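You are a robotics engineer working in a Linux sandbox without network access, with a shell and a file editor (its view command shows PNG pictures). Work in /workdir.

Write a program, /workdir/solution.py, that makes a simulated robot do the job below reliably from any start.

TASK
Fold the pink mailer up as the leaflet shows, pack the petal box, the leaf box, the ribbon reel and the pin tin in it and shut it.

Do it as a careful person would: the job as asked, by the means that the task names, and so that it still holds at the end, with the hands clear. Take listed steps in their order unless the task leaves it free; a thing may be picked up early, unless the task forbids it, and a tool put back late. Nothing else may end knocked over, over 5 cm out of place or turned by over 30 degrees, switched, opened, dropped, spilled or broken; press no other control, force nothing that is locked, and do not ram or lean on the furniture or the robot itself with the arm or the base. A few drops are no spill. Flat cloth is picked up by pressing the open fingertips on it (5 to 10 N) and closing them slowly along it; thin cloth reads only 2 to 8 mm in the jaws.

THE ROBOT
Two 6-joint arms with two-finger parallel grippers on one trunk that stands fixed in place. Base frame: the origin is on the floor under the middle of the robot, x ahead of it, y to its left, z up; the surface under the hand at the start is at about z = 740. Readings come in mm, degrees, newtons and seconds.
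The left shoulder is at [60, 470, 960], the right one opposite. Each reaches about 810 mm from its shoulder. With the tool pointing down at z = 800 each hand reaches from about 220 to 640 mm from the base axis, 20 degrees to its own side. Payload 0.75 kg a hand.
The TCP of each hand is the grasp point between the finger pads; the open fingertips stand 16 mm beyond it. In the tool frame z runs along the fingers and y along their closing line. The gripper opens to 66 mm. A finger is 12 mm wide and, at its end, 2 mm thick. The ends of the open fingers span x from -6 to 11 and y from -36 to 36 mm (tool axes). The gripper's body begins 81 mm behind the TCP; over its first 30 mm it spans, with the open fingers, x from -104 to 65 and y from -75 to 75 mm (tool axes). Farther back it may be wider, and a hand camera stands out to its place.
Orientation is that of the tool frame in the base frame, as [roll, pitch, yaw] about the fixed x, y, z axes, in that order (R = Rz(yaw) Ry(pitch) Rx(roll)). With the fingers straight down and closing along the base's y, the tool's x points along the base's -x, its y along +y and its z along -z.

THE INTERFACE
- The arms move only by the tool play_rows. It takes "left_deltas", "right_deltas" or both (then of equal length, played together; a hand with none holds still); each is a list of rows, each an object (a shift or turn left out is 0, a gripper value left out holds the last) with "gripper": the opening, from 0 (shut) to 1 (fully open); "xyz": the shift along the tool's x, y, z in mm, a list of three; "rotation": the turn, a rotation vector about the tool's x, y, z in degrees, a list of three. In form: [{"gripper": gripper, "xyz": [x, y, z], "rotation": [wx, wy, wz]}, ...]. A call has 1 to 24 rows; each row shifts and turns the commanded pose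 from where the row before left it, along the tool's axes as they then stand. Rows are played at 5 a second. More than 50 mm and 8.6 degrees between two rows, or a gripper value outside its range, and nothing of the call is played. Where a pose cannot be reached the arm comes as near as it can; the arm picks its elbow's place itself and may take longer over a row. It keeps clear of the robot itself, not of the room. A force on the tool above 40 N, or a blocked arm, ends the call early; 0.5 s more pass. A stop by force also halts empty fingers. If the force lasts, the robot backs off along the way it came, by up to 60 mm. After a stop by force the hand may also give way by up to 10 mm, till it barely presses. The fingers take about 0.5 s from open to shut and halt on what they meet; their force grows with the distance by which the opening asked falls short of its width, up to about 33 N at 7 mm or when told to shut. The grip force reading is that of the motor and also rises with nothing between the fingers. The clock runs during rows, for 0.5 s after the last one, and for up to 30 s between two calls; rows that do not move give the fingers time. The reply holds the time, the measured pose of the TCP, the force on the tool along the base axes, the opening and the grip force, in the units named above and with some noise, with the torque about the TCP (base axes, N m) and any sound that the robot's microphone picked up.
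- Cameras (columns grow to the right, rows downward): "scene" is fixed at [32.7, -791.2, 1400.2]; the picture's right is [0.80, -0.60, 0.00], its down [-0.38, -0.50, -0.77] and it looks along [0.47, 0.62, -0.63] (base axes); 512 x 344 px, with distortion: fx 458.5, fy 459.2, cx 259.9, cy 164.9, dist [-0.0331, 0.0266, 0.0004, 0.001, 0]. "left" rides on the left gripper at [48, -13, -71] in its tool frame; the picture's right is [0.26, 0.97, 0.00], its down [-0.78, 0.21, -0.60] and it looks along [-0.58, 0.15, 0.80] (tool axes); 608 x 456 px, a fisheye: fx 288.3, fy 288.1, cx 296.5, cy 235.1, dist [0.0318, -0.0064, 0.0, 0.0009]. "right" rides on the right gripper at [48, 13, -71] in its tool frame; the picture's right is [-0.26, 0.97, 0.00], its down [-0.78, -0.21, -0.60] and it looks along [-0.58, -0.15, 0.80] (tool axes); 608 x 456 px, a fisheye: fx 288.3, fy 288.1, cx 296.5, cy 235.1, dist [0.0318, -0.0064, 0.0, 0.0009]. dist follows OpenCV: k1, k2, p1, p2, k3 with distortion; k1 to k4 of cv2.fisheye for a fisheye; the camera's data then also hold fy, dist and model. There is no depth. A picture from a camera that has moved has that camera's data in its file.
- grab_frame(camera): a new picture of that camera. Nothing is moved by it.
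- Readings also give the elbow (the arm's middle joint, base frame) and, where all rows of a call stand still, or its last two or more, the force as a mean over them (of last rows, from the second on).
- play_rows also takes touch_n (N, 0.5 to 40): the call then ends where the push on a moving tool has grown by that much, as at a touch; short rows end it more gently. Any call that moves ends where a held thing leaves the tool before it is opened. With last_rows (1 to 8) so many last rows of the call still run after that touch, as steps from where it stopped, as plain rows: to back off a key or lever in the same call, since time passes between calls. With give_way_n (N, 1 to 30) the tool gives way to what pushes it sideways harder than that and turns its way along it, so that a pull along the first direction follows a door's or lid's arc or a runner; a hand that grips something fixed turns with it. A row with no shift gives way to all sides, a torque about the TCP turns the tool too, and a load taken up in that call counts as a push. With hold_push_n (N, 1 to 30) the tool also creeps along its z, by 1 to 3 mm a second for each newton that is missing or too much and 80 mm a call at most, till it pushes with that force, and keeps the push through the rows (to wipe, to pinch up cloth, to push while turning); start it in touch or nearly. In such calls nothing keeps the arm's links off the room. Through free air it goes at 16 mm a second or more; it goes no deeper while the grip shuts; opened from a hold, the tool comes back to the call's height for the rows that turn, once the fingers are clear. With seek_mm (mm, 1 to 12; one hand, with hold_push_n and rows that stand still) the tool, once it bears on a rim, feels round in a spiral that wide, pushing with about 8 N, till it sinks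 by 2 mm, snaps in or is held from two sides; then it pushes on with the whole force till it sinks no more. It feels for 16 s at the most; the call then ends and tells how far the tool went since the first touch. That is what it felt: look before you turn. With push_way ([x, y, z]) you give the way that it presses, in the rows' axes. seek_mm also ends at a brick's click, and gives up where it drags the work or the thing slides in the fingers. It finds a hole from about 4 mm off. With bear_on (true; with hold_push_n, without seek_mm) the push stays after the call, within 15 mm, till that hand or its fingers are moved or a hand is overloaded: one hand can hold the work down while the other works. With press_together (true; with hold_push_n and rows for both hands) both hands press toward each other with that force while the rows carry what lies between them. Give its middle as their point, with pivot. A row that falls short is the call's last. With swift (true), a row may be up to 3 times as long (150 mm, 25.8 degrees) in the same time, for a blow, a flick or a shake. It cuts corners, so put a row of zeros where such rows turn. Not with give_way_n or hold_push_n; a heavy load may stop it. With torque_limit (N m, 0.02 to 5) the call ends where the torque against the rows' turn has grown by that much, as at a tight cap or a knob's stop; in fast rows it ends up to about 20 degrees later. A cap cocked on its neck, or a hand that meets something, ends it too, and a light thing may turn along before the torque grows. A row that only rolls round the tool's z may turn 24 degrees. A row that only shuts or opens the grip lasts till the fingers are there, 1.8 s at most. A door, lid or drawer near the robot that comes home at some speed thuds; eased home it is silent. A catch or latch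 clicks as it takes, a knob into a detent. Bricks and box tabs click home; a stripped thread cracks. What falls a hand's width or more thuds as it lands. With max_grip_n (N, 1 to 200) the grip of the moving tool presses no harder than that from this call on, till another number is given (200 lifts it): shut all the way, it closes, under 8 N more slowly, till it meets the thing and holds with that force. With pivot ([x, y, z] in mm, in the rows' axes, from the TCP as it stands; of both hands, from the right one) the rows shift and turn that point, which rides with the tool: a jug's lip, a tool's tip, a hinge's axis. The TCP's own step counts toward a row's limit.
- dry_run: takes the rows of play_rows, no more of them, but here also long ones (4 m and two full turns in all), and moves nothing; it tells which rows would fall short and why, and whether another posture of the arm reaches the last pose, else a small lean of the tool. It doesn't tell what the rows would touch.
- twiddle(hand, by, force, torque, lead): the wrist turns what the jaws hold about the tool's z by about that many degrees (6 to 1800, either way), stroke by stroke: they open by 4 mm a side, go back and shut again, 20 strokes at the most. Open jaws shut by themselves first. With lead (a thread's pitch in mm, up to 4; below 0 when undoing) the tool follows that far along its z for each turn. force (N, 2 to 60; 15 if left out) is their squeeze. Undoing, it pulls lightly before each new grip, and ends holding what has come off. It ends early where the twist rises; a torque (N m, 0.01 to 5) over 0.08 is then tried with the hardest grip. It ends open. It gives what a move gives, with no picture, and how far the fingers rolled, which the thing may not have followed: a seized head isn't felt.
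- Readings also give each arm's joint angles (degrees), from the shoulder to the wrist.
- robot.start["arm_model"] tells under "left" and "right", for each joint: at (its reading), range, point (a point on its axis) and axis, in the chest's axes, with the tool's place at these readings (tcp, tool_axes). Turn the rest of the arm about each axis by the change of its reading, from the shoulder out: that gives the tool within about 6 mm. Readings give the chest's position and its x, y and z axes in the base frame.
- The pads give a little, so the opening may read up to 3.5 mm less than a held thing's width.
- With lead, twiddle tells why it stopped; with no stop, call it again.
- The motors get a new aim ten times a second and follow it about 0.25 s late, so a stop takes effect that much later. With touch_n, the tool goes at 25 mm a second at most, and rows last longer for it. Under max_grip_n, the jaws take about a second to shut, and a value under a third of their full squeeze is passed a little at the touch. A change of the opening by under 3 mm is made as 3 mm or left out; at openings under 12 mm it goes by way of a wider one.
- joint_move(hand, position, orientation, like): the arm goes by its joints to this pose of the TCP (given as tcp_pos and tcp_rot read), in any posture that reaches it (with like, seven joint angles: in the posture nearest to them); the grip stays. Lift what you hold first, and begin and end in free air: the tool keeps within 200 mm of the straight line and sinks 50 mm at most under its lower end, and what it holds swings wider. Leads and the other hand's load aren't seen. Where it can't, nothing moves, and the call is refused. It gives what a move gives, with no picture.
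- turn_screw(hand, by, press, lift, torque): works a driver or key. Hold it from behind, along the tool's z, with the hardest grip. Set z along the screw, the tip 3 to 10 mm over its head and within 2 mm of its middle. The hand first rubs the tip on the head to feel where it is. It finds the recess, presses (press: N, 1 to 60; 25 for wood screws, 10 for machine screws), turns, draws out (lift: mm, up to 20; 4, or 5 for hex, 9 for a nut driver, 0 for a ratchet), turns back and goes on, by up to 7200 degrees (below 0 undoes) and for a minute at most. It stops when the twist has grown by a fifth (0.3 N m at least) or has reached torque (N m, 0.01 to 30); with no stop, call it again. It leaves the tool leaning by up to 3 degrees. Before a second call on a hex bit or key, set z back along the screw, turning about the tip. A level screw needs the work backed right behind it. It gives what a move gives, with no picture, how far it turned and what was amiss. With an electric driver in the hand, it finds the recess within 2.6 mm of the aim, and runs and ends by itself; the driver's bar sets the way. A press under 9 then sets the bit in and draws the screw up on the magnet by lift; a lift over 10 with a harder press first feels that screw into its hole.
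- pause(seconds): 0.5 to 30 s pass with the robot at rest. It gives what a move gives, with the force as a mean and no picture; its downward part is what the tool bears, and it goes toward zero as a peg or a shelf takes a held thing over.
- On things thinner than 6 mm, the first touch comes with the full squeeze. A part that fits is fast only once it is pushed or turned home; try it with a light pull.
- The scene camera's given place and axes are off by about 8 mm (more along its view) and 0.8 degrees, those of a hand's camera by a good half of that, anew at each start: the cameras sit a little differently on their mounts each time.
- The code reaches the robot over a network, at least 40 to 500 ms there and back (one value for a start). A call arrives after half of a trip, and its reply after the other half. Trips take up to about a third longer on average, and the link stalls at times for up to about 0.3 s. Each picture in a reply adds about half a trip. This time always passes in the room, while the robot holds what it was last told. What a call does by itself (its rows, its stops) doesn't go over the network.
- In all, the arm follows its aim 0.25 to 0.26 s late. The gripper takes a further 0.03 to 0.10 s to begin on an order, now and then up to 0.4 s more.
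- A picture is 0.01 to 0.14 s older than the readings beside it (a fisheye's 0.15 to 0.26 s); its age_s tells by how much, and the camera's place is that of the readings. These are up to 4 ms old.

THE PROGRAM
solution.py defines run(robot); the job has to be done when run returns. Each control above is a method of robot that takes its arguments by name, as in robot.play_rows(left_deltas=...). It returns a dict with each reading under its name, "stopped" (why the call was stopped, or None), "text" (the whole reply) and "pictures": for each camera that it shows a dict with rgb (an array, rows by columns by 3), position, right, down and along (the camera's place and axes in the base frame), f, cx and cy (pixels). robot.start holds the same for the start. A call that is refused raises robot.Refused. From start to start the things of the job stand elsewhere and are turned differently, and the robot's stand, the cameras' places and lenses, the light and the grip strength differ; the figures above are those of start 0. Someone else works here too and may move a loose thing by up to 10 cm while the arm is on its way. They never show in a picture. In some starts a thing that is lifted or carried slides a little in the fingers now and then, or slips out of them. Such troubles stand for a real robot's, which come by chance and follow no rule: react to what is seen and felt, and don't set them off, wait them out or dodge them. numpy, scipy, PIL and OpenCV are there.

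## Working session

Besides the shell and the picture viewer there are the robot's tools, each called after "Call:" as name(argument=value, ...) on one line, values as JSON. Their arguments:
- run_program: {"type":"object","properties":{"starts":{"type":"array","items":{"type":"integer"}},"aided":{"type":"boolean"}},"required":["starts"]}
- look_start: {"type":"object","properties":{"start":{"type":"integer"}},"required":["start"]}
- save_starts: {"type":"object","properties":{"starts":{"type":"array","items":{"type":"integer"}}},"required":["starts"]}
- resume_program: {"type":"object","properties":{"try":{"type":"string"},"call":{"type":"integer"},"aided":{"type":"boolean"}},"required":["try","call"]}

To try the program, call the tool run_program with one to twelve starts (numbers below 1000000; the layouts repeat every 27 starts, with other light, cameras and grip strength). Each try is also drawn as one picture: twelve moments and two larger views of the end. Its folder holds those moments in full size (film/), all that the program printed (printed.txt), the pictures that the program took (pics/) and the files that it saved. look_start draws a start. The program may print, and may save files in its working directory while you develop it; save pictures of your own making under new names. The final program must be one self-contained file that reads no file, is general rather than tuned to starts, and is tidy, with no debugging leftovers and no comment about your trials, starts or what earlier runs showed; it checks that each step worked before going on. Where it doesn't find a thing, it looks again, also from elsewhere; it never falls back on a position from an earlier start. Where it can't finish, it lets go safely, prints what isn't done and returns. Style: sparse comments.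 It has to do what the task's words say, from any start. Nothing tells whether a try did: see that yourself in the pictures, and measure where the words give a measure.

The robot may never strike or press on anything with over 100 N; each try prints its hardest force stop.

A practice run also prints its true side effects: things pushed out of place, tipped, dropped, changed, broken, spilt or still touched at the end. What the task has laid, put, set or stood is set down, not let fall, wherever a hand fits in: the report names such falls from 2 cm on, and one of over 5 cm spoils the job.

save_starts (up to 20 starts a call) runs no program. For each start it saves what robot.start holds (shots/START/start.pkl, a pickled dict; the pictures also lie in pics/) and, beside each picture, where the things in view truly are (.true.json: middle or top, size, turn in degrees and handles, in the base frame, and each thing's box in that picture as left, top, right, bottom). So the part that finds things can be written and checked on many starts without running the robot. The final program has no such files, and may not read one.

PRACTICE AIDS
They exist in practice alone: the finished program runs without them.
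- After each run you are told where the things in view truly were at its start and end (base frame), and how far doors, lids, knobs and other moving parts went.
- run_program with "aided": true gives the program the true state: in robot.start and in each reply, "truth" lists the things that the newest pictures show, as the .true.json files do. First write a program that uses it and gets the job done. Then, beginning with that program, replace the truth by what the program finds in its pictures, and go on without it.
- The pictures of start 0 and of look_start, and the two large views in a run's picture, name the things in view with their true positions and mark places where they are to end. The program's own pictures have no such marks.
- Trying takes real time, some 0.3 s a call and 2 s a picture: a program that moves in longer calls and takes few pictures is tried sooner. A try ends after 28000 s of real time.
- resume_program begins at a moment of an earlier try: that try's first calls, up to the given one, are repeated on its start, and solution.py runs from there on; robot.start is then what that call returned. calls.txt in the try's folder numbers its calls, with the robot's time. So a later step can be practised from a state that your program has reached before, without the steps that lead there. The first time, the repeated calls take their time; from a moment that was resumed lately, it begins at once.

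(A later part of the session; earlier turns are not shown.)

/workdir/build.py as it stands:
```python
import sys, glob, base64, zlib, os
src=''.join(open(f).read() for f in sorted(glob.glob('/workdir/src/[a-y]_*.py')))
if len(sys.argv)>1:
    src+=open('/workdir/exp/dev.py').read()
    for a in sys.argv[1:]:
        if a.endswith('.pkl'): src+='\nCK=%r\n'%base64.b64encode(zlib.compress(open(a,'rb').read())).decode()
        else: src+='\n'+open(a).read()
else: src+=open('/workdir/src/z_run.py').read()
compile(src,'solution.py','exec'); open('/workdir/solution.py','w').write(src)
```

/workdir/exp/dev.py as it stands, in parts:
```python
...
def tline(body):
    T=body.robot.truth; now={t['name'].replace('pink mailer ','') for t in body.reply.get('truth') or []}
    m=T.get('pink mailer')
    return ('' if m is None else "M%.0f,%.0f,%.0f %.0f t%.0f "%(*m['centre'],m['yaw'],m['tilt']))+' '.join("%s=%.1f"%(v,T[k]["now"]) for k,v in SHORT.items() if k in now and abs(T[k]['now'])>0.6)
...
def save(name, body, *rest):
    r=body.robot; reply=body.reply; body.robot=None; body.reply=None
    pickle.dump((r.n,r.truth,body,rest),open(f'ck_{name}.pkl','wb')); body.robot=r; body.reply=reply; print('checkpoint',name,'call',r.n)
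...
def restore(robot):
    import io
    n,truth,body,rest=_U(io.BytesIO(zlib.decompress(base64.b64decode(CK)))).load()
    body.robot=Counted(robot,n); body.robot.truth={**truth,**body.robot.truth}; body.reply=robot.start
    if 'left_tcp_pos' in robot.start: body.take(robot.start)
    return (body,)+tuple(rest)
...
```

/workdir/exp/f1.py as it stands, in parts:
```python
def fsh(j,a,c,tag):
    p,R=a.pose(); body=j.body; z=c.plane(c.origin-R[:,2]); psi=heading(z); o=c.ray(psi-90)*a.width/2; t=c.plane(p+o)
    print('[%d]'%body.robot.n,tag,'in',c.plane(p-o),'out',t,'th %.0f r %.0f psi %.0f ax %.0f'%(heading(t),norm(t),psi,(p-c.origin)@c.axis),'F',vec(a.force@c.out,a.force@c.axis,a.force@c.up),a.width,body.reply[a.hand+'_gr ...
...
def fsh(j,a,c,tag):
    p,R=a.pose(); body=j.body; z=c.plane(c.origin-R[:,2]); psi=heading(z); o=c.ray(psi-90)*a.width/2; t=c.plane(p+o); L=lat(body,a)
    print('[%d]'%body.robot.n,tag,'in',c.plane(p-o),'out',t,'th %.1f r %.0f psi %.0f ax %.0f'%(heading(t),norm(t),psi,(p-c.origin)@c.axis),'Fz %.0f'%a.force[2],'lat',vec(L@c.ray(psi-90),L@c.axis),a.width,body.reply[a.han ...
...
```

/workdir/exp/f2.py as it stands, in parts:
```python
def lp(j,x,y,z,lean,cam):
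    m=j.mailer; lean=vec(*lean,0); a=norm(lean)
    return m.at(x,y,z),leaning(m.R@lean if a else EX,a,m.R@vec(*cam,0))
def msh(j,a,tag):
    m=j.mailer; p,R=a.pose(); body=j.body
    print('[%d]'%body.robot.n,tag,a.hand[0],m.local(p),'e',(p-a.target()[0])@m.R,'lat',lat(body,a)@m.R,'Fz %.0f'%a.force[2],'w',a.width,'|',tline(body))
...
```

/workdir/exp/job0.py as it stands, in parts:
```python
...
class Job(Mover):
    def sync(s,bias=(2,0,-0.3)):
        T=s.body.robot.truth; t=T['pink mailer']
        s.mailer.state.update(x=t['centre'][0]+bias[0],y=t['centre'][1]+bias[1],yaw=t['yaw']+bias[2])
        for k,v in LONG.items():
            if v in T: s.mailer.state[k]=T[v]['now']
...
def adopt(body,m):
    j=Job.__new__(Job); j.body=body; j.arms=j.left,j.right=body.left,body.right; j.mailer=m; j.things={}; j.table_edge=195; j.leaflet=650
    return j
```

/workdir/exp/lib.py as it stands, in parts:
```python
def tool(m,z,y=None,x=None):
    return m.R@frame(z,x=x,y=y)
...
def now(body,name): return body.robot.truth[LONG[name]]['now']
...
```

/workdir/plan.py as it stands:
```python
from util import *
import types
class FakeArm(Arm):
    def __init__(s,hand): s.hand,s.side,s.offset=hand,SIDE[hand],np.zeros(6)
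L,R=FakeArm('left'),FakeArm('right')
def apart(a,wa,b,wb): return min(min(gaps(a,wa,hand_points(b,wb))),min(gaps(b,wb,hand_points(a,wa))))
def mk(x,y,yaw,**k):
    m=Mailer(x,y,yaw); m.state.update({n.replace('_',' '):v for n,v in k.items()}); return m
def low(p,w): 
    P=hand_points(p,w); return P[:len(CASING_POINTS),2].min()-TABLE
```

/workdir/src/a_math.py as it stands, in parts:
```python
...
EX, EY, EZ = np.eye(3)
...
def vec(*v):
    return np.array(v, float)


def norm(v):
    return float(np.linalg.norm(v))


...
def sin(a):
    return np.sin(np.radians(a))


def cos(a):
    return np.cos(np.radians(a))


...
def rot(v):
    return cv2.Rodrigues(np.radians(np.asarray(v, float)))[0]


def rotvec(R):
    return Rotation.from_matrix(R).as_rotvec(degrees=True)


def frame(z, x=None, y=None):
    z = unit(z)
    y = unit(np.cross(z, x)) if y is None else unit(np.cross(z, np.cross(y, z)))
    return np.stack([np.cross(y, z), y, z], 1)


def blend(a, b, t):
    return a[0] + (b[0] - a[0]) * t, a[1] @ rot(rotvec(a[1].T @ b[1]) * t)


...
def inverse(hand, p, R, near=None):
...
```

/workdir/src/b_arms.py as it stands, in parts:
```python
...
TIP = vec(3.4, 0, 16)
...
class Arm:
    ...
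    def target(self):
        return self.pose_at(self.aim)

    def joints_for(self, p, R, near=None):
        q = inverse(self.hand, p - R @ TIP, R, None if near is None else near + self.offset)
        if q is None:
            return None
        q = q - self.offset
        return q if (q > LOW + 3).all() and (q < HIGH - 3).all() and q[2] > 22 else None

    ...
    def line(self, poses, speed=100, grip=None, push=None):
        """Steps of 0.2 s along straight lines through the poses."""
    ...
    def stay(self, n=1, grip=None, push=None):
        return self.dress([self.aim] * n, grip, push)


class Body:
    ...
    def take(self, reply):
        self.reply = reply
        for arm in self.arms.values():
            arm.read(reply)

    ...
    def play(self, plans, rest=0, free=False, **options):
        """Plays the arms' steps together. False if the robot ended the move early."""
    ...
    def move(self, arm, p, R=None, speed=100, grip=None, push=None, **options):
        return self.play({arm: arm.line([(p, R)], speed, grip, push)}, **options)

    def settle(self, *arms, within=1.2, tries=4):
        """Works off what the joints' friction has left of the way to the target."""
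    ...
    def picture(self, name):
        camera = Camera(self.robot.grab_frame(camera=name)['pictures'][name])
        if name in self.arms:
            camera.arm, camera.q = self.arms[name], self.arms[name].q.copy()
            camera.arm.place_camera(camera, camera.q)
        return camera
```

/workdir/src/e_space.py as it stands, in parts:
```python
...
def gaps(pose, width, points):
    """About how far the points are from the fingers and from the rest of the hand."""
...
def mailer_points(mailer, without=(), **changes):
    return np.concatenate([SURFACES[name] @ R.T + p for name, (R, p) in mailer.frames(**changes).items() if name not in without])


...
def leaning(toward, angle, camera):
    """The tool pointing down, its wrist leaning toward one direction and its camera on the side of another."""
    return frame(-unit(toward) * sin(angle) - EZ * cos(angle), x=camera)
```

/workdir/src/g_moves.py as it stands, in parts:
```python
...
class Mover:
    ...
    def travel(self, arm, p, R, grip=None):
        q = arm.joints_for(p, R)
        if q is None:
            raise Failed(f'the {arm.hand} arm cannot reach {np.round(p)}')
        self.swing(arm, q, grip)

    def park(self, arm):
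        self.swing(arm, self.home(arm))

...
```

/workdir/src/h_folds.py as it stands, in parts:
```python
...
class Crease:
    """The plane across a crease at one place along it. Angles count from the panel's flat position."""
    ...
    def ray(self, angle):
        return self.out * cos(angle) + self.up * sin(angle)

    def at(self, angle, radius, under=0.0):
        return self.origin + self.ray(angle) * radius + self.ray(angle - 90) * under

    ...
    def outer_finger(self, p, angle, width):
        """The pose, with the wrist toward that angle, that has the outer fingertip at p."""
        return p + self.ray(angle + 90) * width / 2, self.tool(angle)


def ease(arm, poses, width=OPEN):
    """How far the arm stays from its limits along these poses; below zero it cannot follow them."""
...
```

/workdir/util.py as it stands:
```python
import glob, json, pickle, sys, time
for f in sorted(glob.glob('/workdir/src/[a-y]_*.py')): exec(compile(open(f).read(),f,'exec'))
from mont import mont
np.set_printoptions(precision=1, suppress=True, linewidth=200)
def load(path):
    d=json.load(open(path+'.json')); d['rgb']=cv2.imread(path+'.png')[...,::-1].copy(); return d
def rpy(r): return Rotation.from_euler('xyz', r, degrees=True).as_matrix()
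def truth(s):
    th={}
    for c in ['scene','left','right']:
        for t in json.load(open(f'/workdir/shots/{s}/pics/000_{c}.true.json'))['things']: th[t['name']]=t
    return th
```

Call:
resume_program(try="028_start17", call=139, aided=true)

```text
start 17: the program ran to its end; ended at 449 s after 59 calls; force stops 0; side effects: kit box front is still touched; kit box left front ear is still touched; picture: runs/033_start17/film.png
truly, at the start (base frame, mm): pink mailer middle [313.0, 48.0, 741.0], turned -88.0 degrees; petal box middle [377.0, 341.0, 749.0], turned -130.0 degrees; pink mailer inside top [317.0, 48.0, 743.0], turned -88.0 degrees; leaf box middle [284.0, -254.0, 748.0], turned -111.0 degrees; ribbon reel middle [543.0, 245.0, 749.0], turned -92.0 degrees; pin tin middle [466.0, -199.0, 748.0], turned -123.0 degrees; pink mailer left inner wall middle [307.0, 222.0, 741.0], turned to 0.0 degrees (shut 90.0, open 0.0); pink mailer left wall top middle [308.0, 193.0, 741.0], turned to 0.0 degrees (shut 90.0, open 0.0); pink mailer left outer wall middle [309.0, 163.0, 741.0], turned to -0.0 degrees (shut 90.0, open 0.0); pink mailer left back ear middle [389.0, 160.0, 741.0], turned to 0.0 degrees (shut 90.0, open 0.0); pink mailer right wall top middle [318.0, -96.0, 741.0], turned to 0.0 degrees (shut 90.0, open 0.0); pink mailer right inner wall middle [319.0, -126.0, 741.0], turned to 0.0 degrees (shut 90.0, open 0.0); pink mailer right front ear middle [237.0, -63.0, 741.0], turned to -0.0 degrees (shut 90.0, open 0.0); pink mailer right outer wall middle [317.0, -67.0, 741.0], turned to -0.0 degrees (shut 90.0, open 0.0); pink mailer left front ear middle [230.0, 154.0, 741.0], turned to -0.0 degrees (shut 90.0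, open 0.0); pink mailer left lid wing middle [471.0, 150.0, 741.0], turned to 0.0 degrees (shut 90.0, open 0.0)
truly, at the end (base frame, mm): pink mailer middle [378.0, 2.0, 742.0], turned -90.0 degrees; petal box middle [377.0, 341.0, 749.0], turned -130.0 degrees; pink mailer inside top [382.0, 2.0, 743.0], turned -90.0 degrees; leaf box middle [330.0, -400.0, 748.0], turned -111.0 degrees; ribbon reel middle [543.0, 245.0, 749.0], turned -92.0 degrees; pin tin middle [480.0, -401.0, 748.0], turned -123.0 degrees; pink mailer left front ear middle [314.0, 109.0, 767.0], turned to -24.1 degrees (shut 90.0, open 0.0); pink mailer front wall middle [323.0, 2.0, 768.0], turned to 89.7 degrees (shut 90.0, open 0.0); pink mailer left outer wall middle [378.0, 117.0, 742.0], turned to 0.8 degrees (shut 90.0, open 0.0); pink mailer left wall top middle [379.0, 147.0, 742.0], turned to 0.1 degrees (shut 90.0, open 0.0); pink mailer left inner wall middle [379.0, 176.0, 743.0], turned to -0.0 degrees (shut 90.0, open 0.0); pink mailer back wall middle [435.0, 1.0, 768.0], turned to 84.1 degrees (shut 90.0, open 0.0); pink mailer left back ear middle [446.0, 107.0, 765.0], turned to -27.1 degrees (shut 90.0, open 0.0); pink mailer right front ear middle [306.0, -100.0, 767.0], turned to -41.5 degrees (shut 90.0, open 0.0); pink mailer left lid wing middle [484.0, 97.0, 823.0], turned to 1.3 degrees (shut 90.0, open 0.0); pink mailer lid middle [483.0, 1.0, 822.0], turned to -52.2 degrees (shut 90.0, open 0.0)
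truly, parts that move: pink mailer left inner wall turns from 90 (shut) to 0 (open) degrees: 0 at the start, 0 to 0 on the way, -0 at the end; pink mailer left wall top turns from 90 (shut) to 0 (open) degrees: 0 at the start, 0 to 0.1 on the way, 0.1 at the end; pink mailer left outer wall turns from 90 (shut) to 0 (open) degrees: -0 at the start, -0 to 0.9 on the way, 0.8 at the end; pink mailer left back ear turns from 90 (shut) to 0 (open) degrees: 0 at the start, -56.6 to 0.1 on the way, -27.1 at the end; pink mailer right wall top turns from 90 (shut) to 0 (open) degrees: 0 at the start, 0 to 0 on the way, 0 at the end; pink mailer right inner wall turns from 90 (shut) to 0 (open) degrees: 0 at the start, 0 to 0 on the way, 0 at the end; pink mailer right front ear turns from 90 (shut) to 0 (open) degrees: -0 at the start, -73 to 0.1 on the way, -41.5 at the end; pink mailer right outer wall turns from 90 (shut) to 0 (open) degrees: -0 at the start, -0 to 0.3 on the way, 0.3 at the end
 [-3.4 -1. ] 29.3 0.1 M376,50,741 -165 t0 F=159.1 Lfe=-73.0 Rfe=-73.0
[158] off in [11.4 89.8] out [35.  71.6] th 63.9 r 80 psi 52 ax -1 Fz -4 lat [-1.1  3.1] 29.8 0.1 M376,50,741 -165 t0 F=95.3 Lfe=-41.6 Rfe=-41.6
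   look M376,52,742 -165 t0 F=95.3 Lfe=-41.6 Rfe=-41.6
[166] hold l [-43.3 -12.2   4.9] e [ 1.7 -0.2  2.9] lat [9.1 4.3 2.8] Fz 26 w 0.0 | M376,52,741 -165 t0 F=91.5 Lfe=-41.6 Rfe=-41.6
[171] pinch in [111.4  49.9] out [112.4  48.2] th 23.2 r 122 psi 30 ax -2 Fz 2 lat [-2.3  2.7] 2.0 33.0 M376,52,741 -165 t0 F=91.5 B=16.9 L=11.5 T=11.7 Lfe=-41.6
[172] 55 in [ 67.8 102.1] out [ 69.4 100.9] th 55.5 r 122 psi 53 ax -2 Fz -4 lat [ 8.5 -1.7] 2.0 32.8 M376,52,741 -165 t0 F=91.5 B=56.4 L=-1.1 T=5.2 Lfe=-41.6
[173] 90 in [ 37.6 113.9] out [ 39.8 112.3] th 70.5 r 119 psi 54 ax -2 Fz 4 lat [7.9 3.2] 2.7 33.6 M376,52,741 -165 t0 F=91.5 B=85.2 L=-25.7 T=-1.2 Lfe=-41.6
[174] 130 in [ 3.6 97.9] out [ 5.3 96.8] th 86.9 r 97 psi 55 ax -2 Fz 6 lat [2.3 1. ] 2.0 33.5 M376,52,741 -165 t0 F=91.5 B=130.6 L=-75.1 T=5.3 Lfe=-41.6
[175] 158 in [-5.9 80.8] out [-4.1 79.7] th 93.0 r 80 psi 56 ax -2 Fz 15 lat [-5.4  4.4] 2.1 33.0 M376,52,741 -165 t0 F=91.5 B=151.8 L=-98.8 T=5.3 Lfe=-41.6 Lbe=-46.0 Lw=1.6 Rw=1.6
[176] held in [-7.8 79.1] out [-6.2 78. ] th 94.5 r 78 psi 56 ax -3 Fz 12 lat [-5.   1.2] 2.0 33.1 M377,53,741 -165 t0 F=91.5 B=154.6 L=-100.8 T=5.3 Lfe=-41.6 Lbe=-56.6 Lw=5.1 Rw=5.1
[177] back in [ 37.5 109.5] out [ 39.1 108.3] th 70.2 r 115 psi 55 ax -2 Fz -2 lat [-1.6 -4.7] 2.0 33.1 M377,53,741 -165 t0 F=91.5 B=92.5 L=-38.8 T=5.3 Lfe=-41.6 Lbe=-31.2 Lw=1.3 Rw=1.3
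[179] out in [ 78.9 200.6] out [128.3 166.3] th 52.3 r 210 psi 55 ax 1 Fz -3 lat [-0.6 -4.2] 60.2 0.1 M377,53,741 -165 t0 F=91.5 B=86.8 L=-50.7 T=6.2 Lfe=-41.6 Lbe=-31.2 Lw=1.3
   look M376,52,741 -165 t0 F=91.1 B=86.0 L=-51.3 Lfe=-41.6 Lbe=-31.2 Lw=1.3 Rfe=-41.6
checkpoint p5 call 183
[191] pinch l [-53.4 -57.   22.9] e [ 1.6 -1.5  0.9] lat [ 4.4 -7.3  2.8] Fz 1 w 2.0 | M374,56,743 -165 t1 F=90.3 B=84.4 L=-52.0 Lfe=-27.4 Lbe=-31.1 Lo=0.8 Lw=1.3 Rfe=-41.5
[193] carried l [-57.  -56.8  37.4] e [-2.  -1.3 -4.6] lat [1.8 3.9 0.8] Fz -4 w 1.8 | M375,3,750 -90 t8 F=82.4 B=84.4 L=-52.1 Lfe=-26.4 Lbe=-30.8 Lo=0.9 Lw=1.3 Rfe=-41.5
[197] set l [-55.4 -54.9  22. ] e [-0.4  0.6 -0. ] lat [ 7.6 -2.4  3.9] Fz 13 w 2.0 | M378,2,742 -90 t0 F=89.7 B=84.1 L=-52.2 Lfe=-24.1 Lbe=-27.1 Lo=0.8 Lw=1.3 Rfe=-41.5
   look M378,2,742 -90 t0 F=89.7 B=84.1 L=-52.2 Lfe=-24.1 Lbe=-27.1 Lo=0.8 Lw=1.3 Rfe=-41.5
checkpoint p6 call 198
```

```bash
cd /workdir; head -12 runs/033_start17/printed.txt
```

```text
[151] in in [28.4 18.9] out [51.8  0.5] th 0.6 r 52 psi 52 ax 3 Fz 11 lat [ 2.7 -2.7] 29.8 0.1 M373,53,741 -164 t0 F=4.9
[152] 42 in [16.9 36.1] out [41.5 17.7] th 23.1 r 45 psi 53 ax 2 Fz -6 lat [10.1 -1.4] 30.8 3.5 M375,51,741 -165 t0 F=27.1
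[153] 100 in [-31.2  60. ] out [-7.5 41.4] th 100.2 r 42 psi 52 ax -1 Fz 2 lat [ 5.  -0.9] 30.2 1.1 M375,51,741 -165 t0 F=99.7
[154] 135 in [-53.4  49.2] out [-30.2  31. ] th 134.2 r 43 psi 52 ax -3 Fz 7 lat [ 1.5 -1. ] 29.5 0.0 M375,51,741 -165 t0 F=135.2 Lfe=-1.6 Rfe=-1.6
[155] 160 in [-63.1  36.9] out [-40.2  19.1] th 154.6 r 45 psi 52 ax -2 Fz 13 lat [-2.9 -2.7] 29.0 0.1 M376,50,741 -165 t0 F=156.6 Lfe=-62.6 Rfe=-62.6
[156] held in [-64.3  35.3] out [-41.2  17.2] th 157.3 r 45 psi 52 ax -2 Fz 11 lat [-3.4 -1. ] 29.3 0.1 M376,50,741 -165 t0 F=159.1 Lfe=-73.0 Rfe=-73.0
[158] off in [11.4 89.8] out [35.  71.6] th 63.9 r 80 psi 52 ax -1 Fz -4 lat [-1.1  3.1] 29.8 0.1 M376,50,741 -165 t0 F=95.3 Lfe=-41.6 Rfe=-41.6
   look M376,52,742 -165 t0 F=95.3 Lfe=-41.6 Rfe=-41.6
[166] hold l [-43.3 -12.2   4.9] e [ 1.7 -0.2  2.9] lat [9.1 4.3 2.8] Fz 26 w 0.0 | M376,52,741 -165 t0 F=91.5 Lfe=-41.6 Rfe=-41.6
[171] pinch in [111.4  49.9] out [112.4  48.2] th 23.2 r 122 psi 30 ax -2 Fz 2 lat [-2.3  2.7] 2.0 33.0 M376,52,741 -165 t0 F=91.5 B=16.9 L=11.5 T=11.7 Lfe=-41.6
[172] 55 in [ 67.8 102.1] out [ 69.4 100.9] th 55.5 r 122 psi 53 ax -2 Fz -4 lat [ 8.5 -1.7] 2.0 32.8 M376,52,741 -165 t0 F=91.5 B=56.4 L=-1.1 T=5.2 Lfe=-41.6
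[173] 90 in [ 37.6 113.9] out [ 39.8 112.3] th 70.5 r 119 psi 54 ax -2 Fz 4 lat [7.9 3.2] 2.7 33.6 M376,52,741 -165 t0 F=91.5 B=85.2 L=-25.7 T=-1.2 Lfe=-41.6
```

```bash
cd /workdir; cat > exp/f3.py <<'E'
def look(j):
    j.body.picture('scene'); j.sync(); print('   look',tline(j.body))
def sname(a): return a.hand+' '
def fold_ear(j,a,end,hold=0):
    body,m=j.body,j.mailer; s=-a.side; e=1 if end=='back' else -1; name=a.hand+' '+end+' ear'
    def P(t,r=40,z=13,back=0):
        lean=vec(s*np.interp(t,(-30,90,170),(38,22,0)),-e*np.interp(t,(80,170),(0,22)))
        x,y=85+r*cos(t),54.5-r*sin(t)
        p,R=lp(j,s*x,e*y,z,lean,(-s,0)); return p-R[:,2]*back,R
    t0=m.state[name]-28
    j.travel(a,*P(t0,back=60),grip=0); body.move(a,*P(t0,back=12),free=True); body.settle(a,within=2); body.move(a,*P(t0),speed=40)
    arc=lambda u,v:[P(t) for t in np.linspace(u,v,2+int(abs(v-u)/15))[1:]]
    last=t0
    for t in (20,90,140,175):
        body.play({a:a.line(arc(last,t),50,push=m.R@vec(-s*sin(t),-e*cos(t),0)*np.clip(t/50,1,3.5))},rest=2); msh(j,a,'%s %d'%(end,t)); last=t
    if hold: body.take(body.robot.pause(seconds=hold)); msh(j,a,'held')
    body.play({a:a.line(arc(last,120),50,push=[0,0,0])}); body.move(a,a.target()[0]+EZ*60); msh(j,a,'off')
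def roll_side(j,a,h):
    body,m=j.body,j.mailer; s=-a.side
    c=Crease(m,a.hand+' outer',0); c.camera=m.R[:,1]
    def I(u,z,psi,w): return c.origin+c.out*u+c.up*z+c.ray(psi-90)*w/2,c.tool(psi)
    def O(u,z,psi,w): return c.outer_finger(c.origin+c.out*u+c.up*z,psi,w)
    p0,R0=h.target()
    j.travel(a,*I(135,40,48,0),grip=0); body.move(a,*I(130,3,48,0),free=True); body.settle(a,within=2)
    body.play({h:h.stay(2,push=[0,0,0])}); body.move(h,p0+EZ*25,rot(c.axis*4)@R0,speed=40); msh(j,h,'lifted')
    body.move(a,*I(92,3,48,0),speed=50); body.move(a,*I(90,22,48,0),speed=50); fsh(j,a,c,'under')
    body.move(h,p0,R0,speed=30,push=-3*EZ); body.play({h:h.stay(3,push=-12*EZ)}); msh(j,h,'set')
    def go(path,tag,push=(0,0),speed=45):
        steps=[]; q=a.aim; p=a.target(); g=a.grip
        for pose,w in path:
            n=max(1,int(np.ceil(max(norm(pose[0]-p[0])/(0.2*speed),norm(rotvec(p[1].T@pose[1]))/4,abs(w-g)/8))))
            for k in range(1,n+1):
                q=a.joints_for(*blend(p,pose,k/n),q); steps.append((q,g+(w-g)*k/n,c.out*push[0]+c.up*push[1]))
            p,g=pose,w
        body.play({a:steps},rest=2); fsh(j,a,c,tag)
    go([(I(92*cos(t),92*sin(t),48,0),0) for t in (25,40,55,70)],70,(-1,1))
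    go([(I(12,89,48,0),0),(I(-8,86,48,20),20)],'90',(-2,0))
    go([(O(3,42,48,48),48)],'fork',(-2,-1))
    go([(O(3,42,p,48),48) for p in (60,75)],'75',(-1,-2))
    go([(O(3,42,90,48),48)],'90',(0,-3))
    go([(O(2,30,90,42),42),(O(2,22,90,32),32)],'down',(0,-3))
    go([(O(1.4,20,90,20),20)],'20',(0,-2))
    go([(O(1.4,20,90,10),10)],'10',(0,-1))
    body.play({a:a.stay(4,grip=0)}); fsh(j,a,c,'shut')
    body.play({a:a.stay(3,grip=30,push=[0,0,0])}); fsh(j,a,c,'open'); body.move(a,a.target()[0]+EZ*70); fsh(j,a,c,'up')
E
cat > exp/e19.py <<'E'
def run(robot):
    body,m=restore(robot); L,R=body.left,body.right; j=adopt(body,m); j.sync(); m.state['right back ear']=-30
    fold_ear(j,R,'back'); j.sync(); fold_ear(j,R,'front',10); j.sync(); j.park(R); look(j); save('p7',body,m)
E
python3 build.py exp/lib.py exp/job0.py exp/f1.py exp/f2.py exp/f3.py exp/e19.py runs/033_start17/ck_p6.pkl
```

```text
(no output)
```

Call:
resume_program(try="033_start17", call=198, aided=true)

```text
start 17: the program ran to its end; ended at 517 s after 28 calls; force stops 0; side effects: kit box front is still touched; picture: runs/034_start17/film.png
truly, at the start (base frame, mm): pink mailer middle [313.0, 48.0, 741.0], turned -88.0 degrees; petal box middle [377.0, 341.0, 749.0], turned -130.0 degrees; pink mailer inside top [317.0, 48.0, 743.0], turned -88.0 degrees; leaf box middle [284.0, -254.0, 748.0], turned -111.0 degrees; ribbon reel middle [543.0, 245.0, 749.0], turned -92.0 degrees; pin tin middle [466.0, -199.0, 748.0], turned -123.0 degrees; pink mailer left inner wall middle [307.0, 222.0, 741.0], turned to 0.0 degrees (shut 90.0, open 0.0); pink mailer left wall top middle [308.0, 193.0, 741.0], turned to 0.0 degrees (shut 90.0, open 0.0); pink mailer left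 outer wall middle [309.0, 163.0, 741.0], turned to -0.0 degrees (shut 90.0, open 0.0); pink mailer left back ear middle [389.0, 160.0, 741.0], turned to 0.0 degrees (shut 90.0, open 0.0); pink mailer right wall top middle [318.0, -96.0, 741.0], turned to 0.0 degrees (shut 90.0, open 0.0); pink mailer right inner wall middle [319.0, -126.0, 741.0], turned to 0.0 degrees (shut 90.0, open 0.0); pink mailer right front ear middle [237.0, -63.0, 741.0], turned to -0.0 degrees (shut 90.0, open 0.0); pink mailer right outer wall middle [317.0, -67.0, 741.0], turned to -0.0 degrees (shut 90.0, open 0.0); pink mailer left front ear middle [230.0, 154.0, 741.0], turned to -0.0 degrees (shut 90.0, open 0.0); pink mailer left lid wing middle [471.0, 150.0, 741.0], turned to 0.0 degrees (shut 90.0, open 0.0)
truly, at the end (base frame, mm): pink mailer middle [382.0, 6.0, 742.0], turned -92.0 degrees; petal box middle [377.0, 341.0, 749.0], turned -130.0 degrees; pink mailer inside top [386.0, 5.0, 743.0], turned -92.0 degrees; leaf box middle [330.0, -400.0, 748.0], turned -111.0 degrees; ribbon reel middle [543.0, 245.0, 749.0], turned -92.0 degrees; pin tin middle [480.0, -401.0, 748.0], turned -123.0 degrees; pink mailer left front ear middle [326.0, 116.0, 767.0], turned to -13.2 degrees (shut 90.0, open 0.0); pink mailer front wall middle [327.0, 8.0, 768.0], turned to 88.9 degrees (shut 90.0, open 0.0); pink mailer left outer wall middle [387.0, 120.0, 742.0], turned to 0.8 degrees (shut 90.0, open 0.0); pink mailer left wall top middle [388.0, 150.0, 742.0], turned to 0.1 degrees (shut 90.0, open 0.0); pink mailer left inner wall middle [389.0, 180.0, 743.0], turned to -0.0 degrees (shut 90.0, open 0.0); pink mailer back wall middle [443.0, 3.0, 768.0], turned to 75.1 degrees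 (shut 90.0, open 0.0); pink mailer left back ear middle [457.0, 109.0, 764.0], turned to -24.7 degrees (shut 90.0, open 0.0); pink mailer right front ear middle [346.0, -72.0, 767.0], turned to 103.4 degrees (shut 90.0, open 0.0); pink mailer right back ear middle [416.0, -79.0, 772.0], turned to 94.6 degrees (shut 90.0, open 0.0); pink mailer left lid wing middle [503.0, 97.0, 814.0], turned to 1.3 degrees (shut 90.0, open 0.0)
truly, parts that move: pink mailer left inner wall turns from 90 (shut) to 0 (open) degrees: 0 at the start, 0 to 0 on the way, -0 at the end; pink mailer left wall top turns from 90 (shut) to 0 (open) degrees: 0 at the start, 0 to 0.1 on the way, 0.1 at the end; pink mailer left outer wall turns from 90 (shut) to 0 (open) degrees: -0 at the start, -0 to 0.9 on the way, 0.8 at the end; pink mailer left back ear turns from 90 (shut) to 0 (open) degrees: 0 at the start, -56.6 to 0.1 on the way, -24.7 at the end; pink mailer right wall top turns from 90 (shut) to 0 (open) degrees: 0 at the start, 0 to 0 on the way, 0 at the end; pink mailer right inner wall turns from 90 (shut) to 0 (open) degrees: 0 at the start, 0 to 0 on the way, 0 at the end; pink mailer right front ear turns from 90 (shut) to 0 (open) degrees: -0 at the start, -73 to 172 on the way, 103.4 at the end; pink mailer right outer wall turns from 90 (shut) to 0 (open) degrees: -0 at the start, -0 to 0.3 on the way, 0.1 at the end
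[205] back 20 r [121.3  38.3  11.3] e [-1.3 -2.6 -1.7] lat [-0.1  4.9  0.1] Fz -5 w 0.0 | M377,2,742 -91 t0 F=89.4 Lfe=-24.0 Lo=0.8 Rfe=-41.5 Rbe=34.0 Rw=1.3
[206] back 90 r [81.1 10.8 12.1] e [-3.9 -3.7 -0.9] lat [ 2.2 -1.7 -1. ] Fz 1 w 0.0 | M377,2,742 -91 t0 F=89.4 B=85.5 Lfe=-24.1 Lo=0.8 Rfe=-41.5 Rbe=106.2
[207] back 140 r [53.7 33.1 15.7] e [-0.6  4.4  2.7] lat [ 4.8 -3.3 -1.8] Fz 2 w 0.0 | M377,2,742 -91 t0 F=89.4 B=78.4 L=-52.3 Lfe=-24.2 Lo=0.8 Rbe=153.4 Rw=1.3
[208] back 175 r [44.4 54.3 16.3] e [-0.7  3.3  3.3] lat [ 5.5 -5.7 -2.9] Fz 3 w 0.0 | M382,5,742 -89 t0 F=89.3 B=74.1 L=-52.7 Lfe=-19.3 Lo=0.8 Rbe=172.0 Rw=1.3
[210] off r [67.1 20.9 70.7] e [ 2.1  1.  -2.3] lat [ 0.4 -0.1 -0.1] Fz -4 w 0.0 | M382,5,742 -89 t0 F=89.2 B=75.0 Lfe=-20.0 Lo=0.8 Rfe=-41.5 Rbe=94.7 Rw=1.3
[218] front 20 r [125.1 -36.5  10.9] e [ 2.5  4.4 -2.1] lat [ 1.9 -3.6 -1.1] Fz 1 w 0.0 | M389,10,742 -88 t0 F=88.2 Lfe=-13.2 Lo=0.8 Rfe=24.6 Rbe=94.6
[219] front 90 r [ 81.1 -14.4  13.3] e [-3.9  0.1  0.3] lat [ 4.1 -3.3 -1.5] Fz 1 w 0.0 | M389,10,742 -89 t0 F=88.3 B=75.1 Lfe=-13.2 Lo=0.8 Rfe=102.8 Rbe=94.6
[220] front 140 r [ 42.6 -39.5  16. ] e [-11.7 -10.7   3. ] lat [ 6.  -4.   0.1] Fz 2 w 0.0 | M388,9,742 -89 t0 F=88.4 B=75.1 Lfe=-13.2 Lo=0.8 Rfe=172.0 Rbe=94.6
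[221] front 175 r [ 41.6 -49.5  16.4] e [-3.5  1.5  3.4] lat [ 6.2  0.6 -0.2] Fz 3 w 0.0 | M382,5,742 -93 t0 F=88.7 B=75.1 Lfe=-13.2 Lo=0.8 Rfe=172.0 Rbe=94.6
[222] held r [ 41.4 -50.4  16. ] e [-3.7  0.6  3. ] lat [ 4.   1.8 -0.6] Fz 2 w 0.0 | M381,5,742 -93 t0 F=88.6 B=75.1 Lfe=-13.2 Lo=0.8 Rfe=172.0 Rbe=94.6
[224] off r [ 65.4 -18.   71. ] e [ 0.4  1.9 -2. ] lat [-0.8  2.  -0.1] Fz -4 w 0.0 | M381,5,742 -93 t0 F=88.8 B=75.1 Lfe=-13.2 Lo=0.8 Rfe=103.4 Rbe=94.6
   look M382,6,742 -92 t0 F=88.9 B=75.1 Lfe=-13.2 Lbe=-24.6 Lo=0.8 Lw=1.3 Rfe=103.4 Rbe=94.6
checkpoint p7 call 226
```

```bash
cd /workdir; head -5 runs/034_start17/printed.txt
```

```text
[205] back 20 r [121.3  38.3  11.3] e [-1.3 -2.6 -1.7] lat [-0.1  4.9  0.1] Fz -5 w 0.0 | M377,2,742 -91 t0 F=89.4 Lfe=-24.0 Lo=0.8 Rfe=-41.5 Rbe=34.0 Rw=1.3
[206] back 90 r [81.1 10.8 12.1] e [-3.9 -3.7 -0.9] lat [ 2.2 -1.7 -1. ] Fz 1 w 0.0 | M377,2,742 -91 t0 F=89.4 B=85.5 Lfe=-24.1 Lo=0.8 Rfe=-41.5 Rbe=106.2
[207] back 140 r [53.7 33.1 15.7] e [-0.6  4.4  2.7] lat [ 4.8 -3.3 -1.8] Fz 2 w 0.0 | M377,2,742 -91 t0 F=89.4 B=78.4 L=-52.3 Lfe=-24.2 Lo=0.8 Rbe=153.4 Rw=1.3
[208] back 175 r [44.4 54.3 16.3] e [-0.7  3.3  3.3] lat [ 5.5 -5.7 -2.9] Fz 3 w 0.0 | M382,5,742 -89 t0 F=89.3 B=74.1 L=-52.7 Lfe=-19.3 Lo=0.8 Rbe=172.0 Rw=1.3
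[210] off r [67.1 20.9 70.7] e [ 2.1  1.  -2.3] lat [ 0.4 -0.1 -0.1] Fz -4 w 0.0 | M382,5,742 -89 t0 F=89.2 B=75.0 Lfe=-20.0 Lo=0.8 Rfe=-41.5 Rbe=94.7 Rw=1.3
```

```bash
cd /workdir; cat > exp/e20.py <<'E'
def run(robot):
    body,m=restore(robot); L,R=body.left,body.right; j=adopt(body,m); j.sync()
    c=Crease(m,'back',82); b=m.state['back']; Rt=frame(-EZ,x=m.R[:,1])
    P=lambda t:c.at(t,28,-32)
    j.travel(R,P(b)+EZ*50,Rt,30); body.move(R,P(b)+EZ*20,free=True); body.settle(R); body.move(R,P(b),speed=40)
    for t in (84,93,80,93):
        body.play({R:R.stay(3,grip=0)})
        body.move(R,P(t),speed=20,push=c.ray(t+140)*2,rest=3); msh(j,R,t)
        body.play({R:R.stay(3,grip=25,push=[0,0,0])}); msh(j,R,'  free'); body.move(R,P(now(body,'back')))
    body.move(R,R.target()[0]+EZ*60); j.sync()
    roll_side(j,R,L); j.sync(); look(j); save('p8',body,m)
E
python3 build.py exp/lib.py exp/job0.py exp/f1.py exp/f2.py exp/f3.py exp/e20.py runs/034_start17/ck_p7.pkl
```

```text
(no output)
```

Call:
resume_program(try="034_start17", call=226, aided=true)

```text
start 17: the program crashed; ended at 590 s after 36 calls; force stops 0; side effects: kit box front is still touched; kit box right side is still touched; kit box right inner is still touched; picture: runs/035_start17/film.png
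truly, at the start (base frame, mm): pink mailer middle [313.0, 48.0, 741.0], turned -88.0 degrees; petal box middle [377.0, 341.0, 749.0], turned -130.0 degrees; pink mailer inside top [317.0, 48.0, 743.0], turned -88.0 degrees; leaf box middle [284.0, -254.0, 748.0], turned -111.0 degrees; ribbon reel middle [543.0, 245.0, 749.0], turned -92.0 degrees; pin tin middle [466.0, -199.0, 748.0], turned -123.0 degrees; pink mailer left inner wall middle [307.0, 222.0, 741.0], turned to 0.0 degrees (shut 90.0, open 0.0); pink mailer left wall top middle [308.0, 193.0, 741.0], turned to 0.0 degrees (shut 90.0, open 0.0); pink mailer left outer wall middle [309.0, 163.0, 741.0], turned to -0.0 degrees (shut 90.0, open 0.0); pink mailer left back ear middle [389.0, 160.0, 741.0], turned to 0.0 degrees (shut 90.0, open 0.0); pink mailer right wall top middle [318.0, -96.0, 741.0], turned to 0.0 degrees (shut 90.0, open 0.0); pink mailer right inner wall middle [319.0, -126.0, 741.0], turned to 0.0 degrees (shut 90.0, open 0.0); pink mailer right front ear middle [237.0, -63.0, 741.0], turned to -0.0 degrees (shut 90.0, open 0.0); pink mailer right outer wall middle [317.0, -67.0, 741.0], turned to -0.0 degrees (shut 90.0, open 0.0); pink mailer left front ear middle [230.0, 154.0, 741.0], turned to -0.0 degrees (shut 90.0, open 0.0); pink mailer left lid wing middle [471.0, 150.0, 741.0], turned to 0.0 degrees (shut 90.0, open 0.0)
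truly, at the end (base frame, mm): pink mailer middle [378.0, 6.0, 741.0], turned -89.0 degrees; petal box middle [377.0, 341.0, 749.0], turned -130.0 degrees; pink mailer inside top [382.0, 6.0, 743.0], turned -89.0 degrees; leaf box middle [330.0, -400.0, 748.0], turned -111.0 degrees; ribbon reel middle [543.0, 245.0, 749.0], turned -92.0 degrees; pink mailer right wall top middle [379.0, -78.0, 797.0], turned to 47.6 degrees (shut 90.0, open 0.0); pink mailer right inner wall middle [379.0, -53.0, 811.0], turned to 13.0 degrees (shut 90.0, open 0.0); pink mailer right outer wall middle [379.0, -82.0, 768.0], turned to 91.1 degrees (shut 90.0, open 0.0); pink mailer left front ear middle [317.0, 114.0, 767.0], turned to -13.2 degrees (shut 90.0, open 0.0); pink mailer right back ear middle [413.0, -75.0, 769.0], turned to 97.6 degrees (shut 90.0, open 0.0); pink mailer right front ear middle [347.0, -72.0, 767.0], turned to 108.5 degrees (shut 90.0, open 0.0); pink mailer front wall middle [324.0, 6.0, 768.0], turned to 89.6 degrees (shut 90.0, open 0.0); pink mailer left outer wall middle [377.0, 121.0, 742.0], turned to 1.0 degrees (shut 90.0, open 0.0); pink mailer left wall top middle [377.0, 151.0, 743.0], turned to 0.5 degrees (shut 90.0, open 0.0); pink mailer right lid wing middle [486.0, -89.0, 822.0], turned to 1.3 degrees (shut 90.0, open 0.0); pink mailer back wall middle [436.0, 7.0, 768.0], turned to 83.5 degrees (shut 90.0, open 0.0)
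truly, parts that move: pink mailer left inner wall turns from 90 (shut) to 0 (open) degrees: 0 at the start, 0 to 0.3 on the way, 0.3 at the end; pink mailer left wall top turns from 90 (shut) to 0 (open) degrees: 0 at the start, 0 to 0.5 on the way, 0.5 at the end; pink mailer left outer wall turns from 90 (shut) to 0 (open) degrees: -0 at the start, -0 to 1.8 on the way, 1 at the end; pink mailer left back ear turns from 90 (shut) to 0 (open) degrees: 0 at the start, -27.1 to 0 on the way, -25.5 at the end; pink mailer right wall top turns from 90 (shut) to 0 (open) degrees: 0 at the start, 0 to 47.6 on the way, 47.6 at the end; pink mailer right inner wall turns from 90 (shut) to 0 (open) degrees: 0 at the start, 0 to 13 on the way, 13 at the end; pink mailer right front ear turns from 90 (shut) to 0 (open) degrees: -0 at the start, -60.9 to 172 on the way, 108.5 at the end; pink mailer right outer wall turns from 90 (shut) to 0 (open) degrees: -0 at the start, -0 to 91.1 on the way, 91.1 at the end
80.2 Lfe=-13.2 Lo=0.8 Rfe=103.3 Rbe=92.3 Rw=1.3
[245] 93 r [81.8 28.3 36.1] e [-0.2  7.3  8.4] lat [-1.5  7.7  0.5] Fz 6 w 2.0 | M384,7,741 -90 t0 F=88.7 B=83.7 Lfe=-13.2 Lo=0.8 Rfe=103.3 Rbe=92.4 Rw=1.3
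[246]   free r [77.9 17.8 34.3] e [-4.1 -3.3  6.7] lat [ 1.1 -0.7 -0. ] Fz 1 w 24.9 | M384,7,742 -90 t0 F=88.8 B=83.8 Lfe=-13.2 Lo=0.8 Rfe=103.3 Rbe=92.4 Rw=1.3
[255] lifted l [-48.6 -62.2  43.8] e [-0.9 -0.5 -3.2] lat [1.7 3.4 0.9] Fz -4 w 1.8 | M377,1,760 -89 t10 F=81.3 B=83.7 Lfe=-13.2 Lbe=-25.5 Lo=1.8
[257] under in [97.8 19.4] out [97.8 19.4] th 11.2 r 100 psi 48 ax -8 Fz -5 lat [ 4.5 -5.1] 0.0 25.5 M380,7,759 -89 t9 F=82.1 Lfe=-13.2 Lo=1.6 Rfe=103.3 Rbe=92.4 Ro=6.1 Rt=4.9 Ri=4.3
[259] set l [-51.5 -61.6  21. ] e [-3.8  0.1 -1. ] lat [ 3.  -3.9  1.6] Fz 18 w 2.0 | M378,7,742 -89 t0 F=90.0 Lfe=-13.2 Lo=1.0 Rfe=103.3 Rbe=92.4 Ro=17.7 Rt=9.4 Ri=8.4
[260] 70 in [29.  86.3] out [29.  86.3] th 71.4 r 91 psi 47 ax 1 Fz -3 lat [ 3.1 -0.2] 0.0 26.1 M378,6,742 -89 t0 F=89.8 Lfe=-13.2 Lo=1.0 Rfe=103.3 Rbe=92.4 Ro=68.7 Rt=7.1 Ri=6.1 Rw=1.3
[261] 90 in [-11.5  85.9] out [ 3.1 72.6] th 87.6 r 73 psi 48 ax 1 Fz 3 lat [2.4 4.2] 19.7 0.0 M378,6,742 -89 t0 F=89.7 Lfe=-13.2 Lo=1.0 Rfe=103.3 Rbe=95.5 Ro=90.9 Rt=14.1 Ri=11.2 Rw=1.3
[262] fork in [-33.6  75.2] out [ 2.1 42.5] th 87.2 r 43 psi 47 ax -0 Fz 6 lat [2.4 4.6] 48.4 0.8 M378,6,741 -89 t0 F=89.6 Lfe=-13.2 Lo=1.0 Rfe=108.5 Rbe=97.6 Ro=91.1 Rt=47.6 Ri=13.0 Rw=1.3
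Traceback (most recent call last):
  File "solution.py", line 1219, in run
    roll_side(j,R,L); j.sync(); look(j); save('p8',body,m)
    ~~~~~~~~~^^^^^^^
  File "solution.py", line 1201, in roll_side
    go([(O(3,42,p,48),48) for p in (60,75)],'75',(-1,-2))
    ~~^^^^^^^^^^^^^^^^^^^^^^^^^^^^^^^^^^^^^^^^^^^^^^^^^^^
  File "solution.py", line 1197, in go
    body.play({a:steps},rest=2); fsh(j,a,c,tag)
    ~~~~~~~~~^^^^^^^^^^^^^^^^^^
  File "solution.py", line 361, in play
    legs = {arm: (arm.command, arm.command_for(q, push)) for arm, (q, _, push) in steps.items()}
                               ~~~~~~~~~~~~~~~^^^^^^^^^
  File "solution.py", line 279, in command_for
    self.lag = np.clip(self.lag + (q - self.aim) / 0.12, -1, 1)
                                   ~~^~~~~~~~~~
TypeError: unsupported operand type(s) for -: 'NoneType' and 'float'
```

```bash
cd /workdir; head -14 runs/035_start17/printed.txt
```

```text
[233] 84 r [84.4 32.2 34.5] e [2.4 6.6 1.9] lat [-3.8  9.2  0.4] Fz 1 w 1.8 | M382,6,741 -91 t0 F=88.8 B=76.6 Lfe=-13.2 Lo=0.8 Rfe=103.4 Rbe=91.2 Rw=1.3
[234]   free r [78.1 21.  33.1] e [-3.9 -4.6  0.6] lat [-1.9  0.3 -0. ] Fz -1 w 24.8 | M382,6,742 -92 t0 F=88.8 B=76.6 Lfe=-13.2 Lo=0.8 Rfe=103.4 Rbe=91.2 Rw=1.3
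[237] 93 r [83.8 30.7 35.7] e [1.8 9.6 8. ] lat [-2.5  7.9  0.5] Fz 4 w 2.0 | M383,6,741 -91 t0 F=88.8 B=80.5 Lfe=-13.2 Lo=0.8 Rfe=103.4 Rbe=91.3 Rw=1.3
[238]   free r [77.8 17.6 33.1] e [-4.2 -3.5  5.4] lat [ 0.5 -0.9 -0. ] Fz 1 w 24.9 | M383,6,742 -91 t0 F=88.8 B=80.6 Lfe=-13.2 Lo=0.8 Rfe=103.4 Rbe=91.3 Rw=1.3
[241] 80 r [82.4 30.6 40.1] e [0.4 2.8 5.6] lat [ 7.1 -0.8 -0. ] Fz 4 w 2.0 | M383,7,741 -91 t0 F=88.8 B=80.2 Lfe=-13.2 Lo=0.8 Rfe=103.3 Rbe=92.3 Rw=1.3
[242]   free r [80.5 29.3 38.2] e [-1.5  1.4  3.7] lat [ 3.1 -3.5 -0.2] Fz 1 w 24.9 | M383,7,742 -91 t0 F=88.8 B=80.2 Lfe=-13.2 Lo=0.8 Rfe=103.3 Rbe=92.3 Rw=1.3
[245] 93 r [81.8 28.3 36.1] e [-0.2  7.3  8.4] lat [-1.5  7.7  0.5] Fz 6 w 2.0 | M384,7,741 -90 t0 F=88.7 B=83.7 Lfe=-13.2 Lo=0.8 Rfe=103.3 Rbe=92.4 Rw=1.3
[246]   free r [77.9 17.8 34.3] e [-4.1 -3.3  6.7] lat [ 1.1 -0.7 -0. ] Fz 1 w 24.9 | M384,7,742 -90 t0 F=88.8 B=83.8 Lfe=-13.2 Lo=0.8 Rfe=103.3 Rbe=92.4 Rw=1.3
[255] lifted l [-48.6 -62.2  43.8] e [-0.9 -0.5 -3.2] lat [1.7 3.4 0.9] Fz -4 w 1.8 | M377,1,760 -89 t10 F=81.3 B=83.7 Lfe=-13.2 Lbe=-25.5 Lo=1.8
[257] under in [97.8 19.4] out [97.8 19.4] th 11.2 r 100 psi 48 ax -8 Fz -5 lat [ 4.5 -5.1] 0.0 25.5 M380,7,759 -89 t9 F=82.1 Lfe=-13.2 Lo=1.6 Rfe=103.3 Rbe=92.4 Ro=6.1 Rt=4.9 Ri=4.3
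[259] set l [-51.5 -61.6  21. ] e [-3.8  0.1 -1. ] lat [ 3.  -3.9  1.6] Fz 18 w 2.0 | M378,7,742 -89 t0 F=90.0 Lfe=-13.2 Lo=1.0 Rfe=103.3 Rbe=92.4 Ro=17.7 Rt=9.4 Ri=8.4
[260] 70 in [29.  86.3] out [29.  86.3] th 71.4 r 91 psi 47 ax 1 Fz -3 lat [ 3.1 -0.2] 0.0 26.1 M378,6,742 -89 t0 F=89.8 Lfe=-13.2 Lo=1.0 Rfe=103.3 Rbe=92.4 Ro=68.7 Rt=7.1 Ri=6.1 Rw=1.3
[261] 90 in [-11.5  85.9] out [ 3.1 72.6] th 87.6 r 73 psi 48 ax 1 Fz 3 lat [2.4 4.2] 19.7 0.0 M378,6,742 -89 t0 F=89.7 Lfe=-13.2 Lo=1.0 Rfe=103.3 Rbe=95.5 Ro=90.9 Rt=14.1 Ri=11.2 Rw=1.3
[262] fork in [-33.6  75.2] out [ 2.1 42.5] th 87.2 r 43 psi 47 ax -0 Fz 6 lat [2.4 4.6] 48.4 0.8 M378,6,741 -89 t0 F=89.6 Lfe=-13.2 Lo=1.0 Rfe=108.5 Rbe=97.6 Ro=91.1 Rt=47.6 Ri=13.0 Rw=1.3
```

```bash
cd /workdir; cat > t1.py <<'E'
from plan import *
m=mk(380,6,-89,back=84,lid=-48,front=90)
for cam in (1,-1):
    c=Crease(m,'right outer',0); c.camera=m.R[:,1]*cam
    def I(u,z,psi,w): return c.origin+c.out*u+c.up*z+c.ray(psi-90)*w/2,c.tool(psi)
    def O(u,z,psi,w): return c.outer_finger(c.origin+c.out*u+c.up*z,psi,w)
    h=(m.at(-55,-55,22),leaning(-m.R[:,0],28,m.R[:,0]))
    for P,w in ((I(130,3,48,0),0),(I(30,86,48,0),0),(O(3,42,48,48),48),(O(3,42,60,48),48),(O(3,42,75,48),48),(O(3,42,90,48),48),(O(2,22,90,32),32),(O(2,20,90,10),10)):
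        print(cam,inverse('right',P[0]-P[1]@TIP,P[1]),round(ease(R,[P],w)),np.round(gaps(P,w,mailer_points(m,without=('right outer','right top','right inner','right front ear','right back ear')))),round(apart(P,w,h,2)))
E
python3 t1.py
```

```text
1 [ 19.3  33.6 121.4  79.1  40.3 128.2] 26 [50. 50.] 50
1 [ 33.6  25.  111.9  66.6  37.9 159.5] 8 [50. 50.] 50
1 [ 38.9  32.2 105.7  69.8  34.3 160.3] 7 [34. 43.] 50
1 [  42.9   32.6   98.8   41.    34.6 -169.5] -2 [38. 43.] 50
1 [  47.8   36.5   87.5   14.3   45.8 -142.2] 25 [41. 44.] 50
1 [  52.1   43.8   73.3   -0.    63.  -128.9] 18 [42. 47.] 34
1 [  51.6   44.8   75.7   -0.    59.6 -129.4] 17 [22. 35.] 33
1 [  50.8   43.5   78.6   -0.    57.9 -130.2] 18 [20. 34.] 40
-1 [ 19.   34.2 119.9  77.8  40.6 -50.4] 27 [50. 50.] 50
-1 [ 33.1  25.7 110.5  65.6  38.5 -19.8] 25 [50. 50.] 50
-1 [ 38.3  32.9 104.3  68.6  34.9 -18.8] 21 [34. 39.] 50
-1 [42.4 33.3 97.4 40.4 35.4 10.7] 21 [38. 37.] 50
-1 [47.2 37.2 86.1 14.3 46.6 37.3] 25 [41. 31.] 50
-1 [51.5 44.6 71.7  0.  63.7 50.5] 17 [42. 27.] 34
-1 [51.1 45.6 74.1  0.  60.3 50.1] 16 [22. 14.] 33
-1 [50.3 44.3 77.1  0.  58.6 49.3] 18 [20. 13.] 40
```

```bash
cd /workdir; sed -i "s/c.camera=m.R\[:,1\]$/c.camera=-m.R[:,1]/" exp/f3.py; cat > exp/e21.py <<'E'
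def run(robot):
    body,m=restore(robot); L,R=body.left,body.right; j=adopt(body,m); j.sync()
    roll_side(j,R,L); j.sync(); look(j); save('p8',body,m)
E
python3 build.py exp/lib.py exp/job0.py exp/f1.py exp/f2.py exp/f3.py exp/e21.py runs/034_start17/ck_p7.pkl
```

```text
(no output)
```

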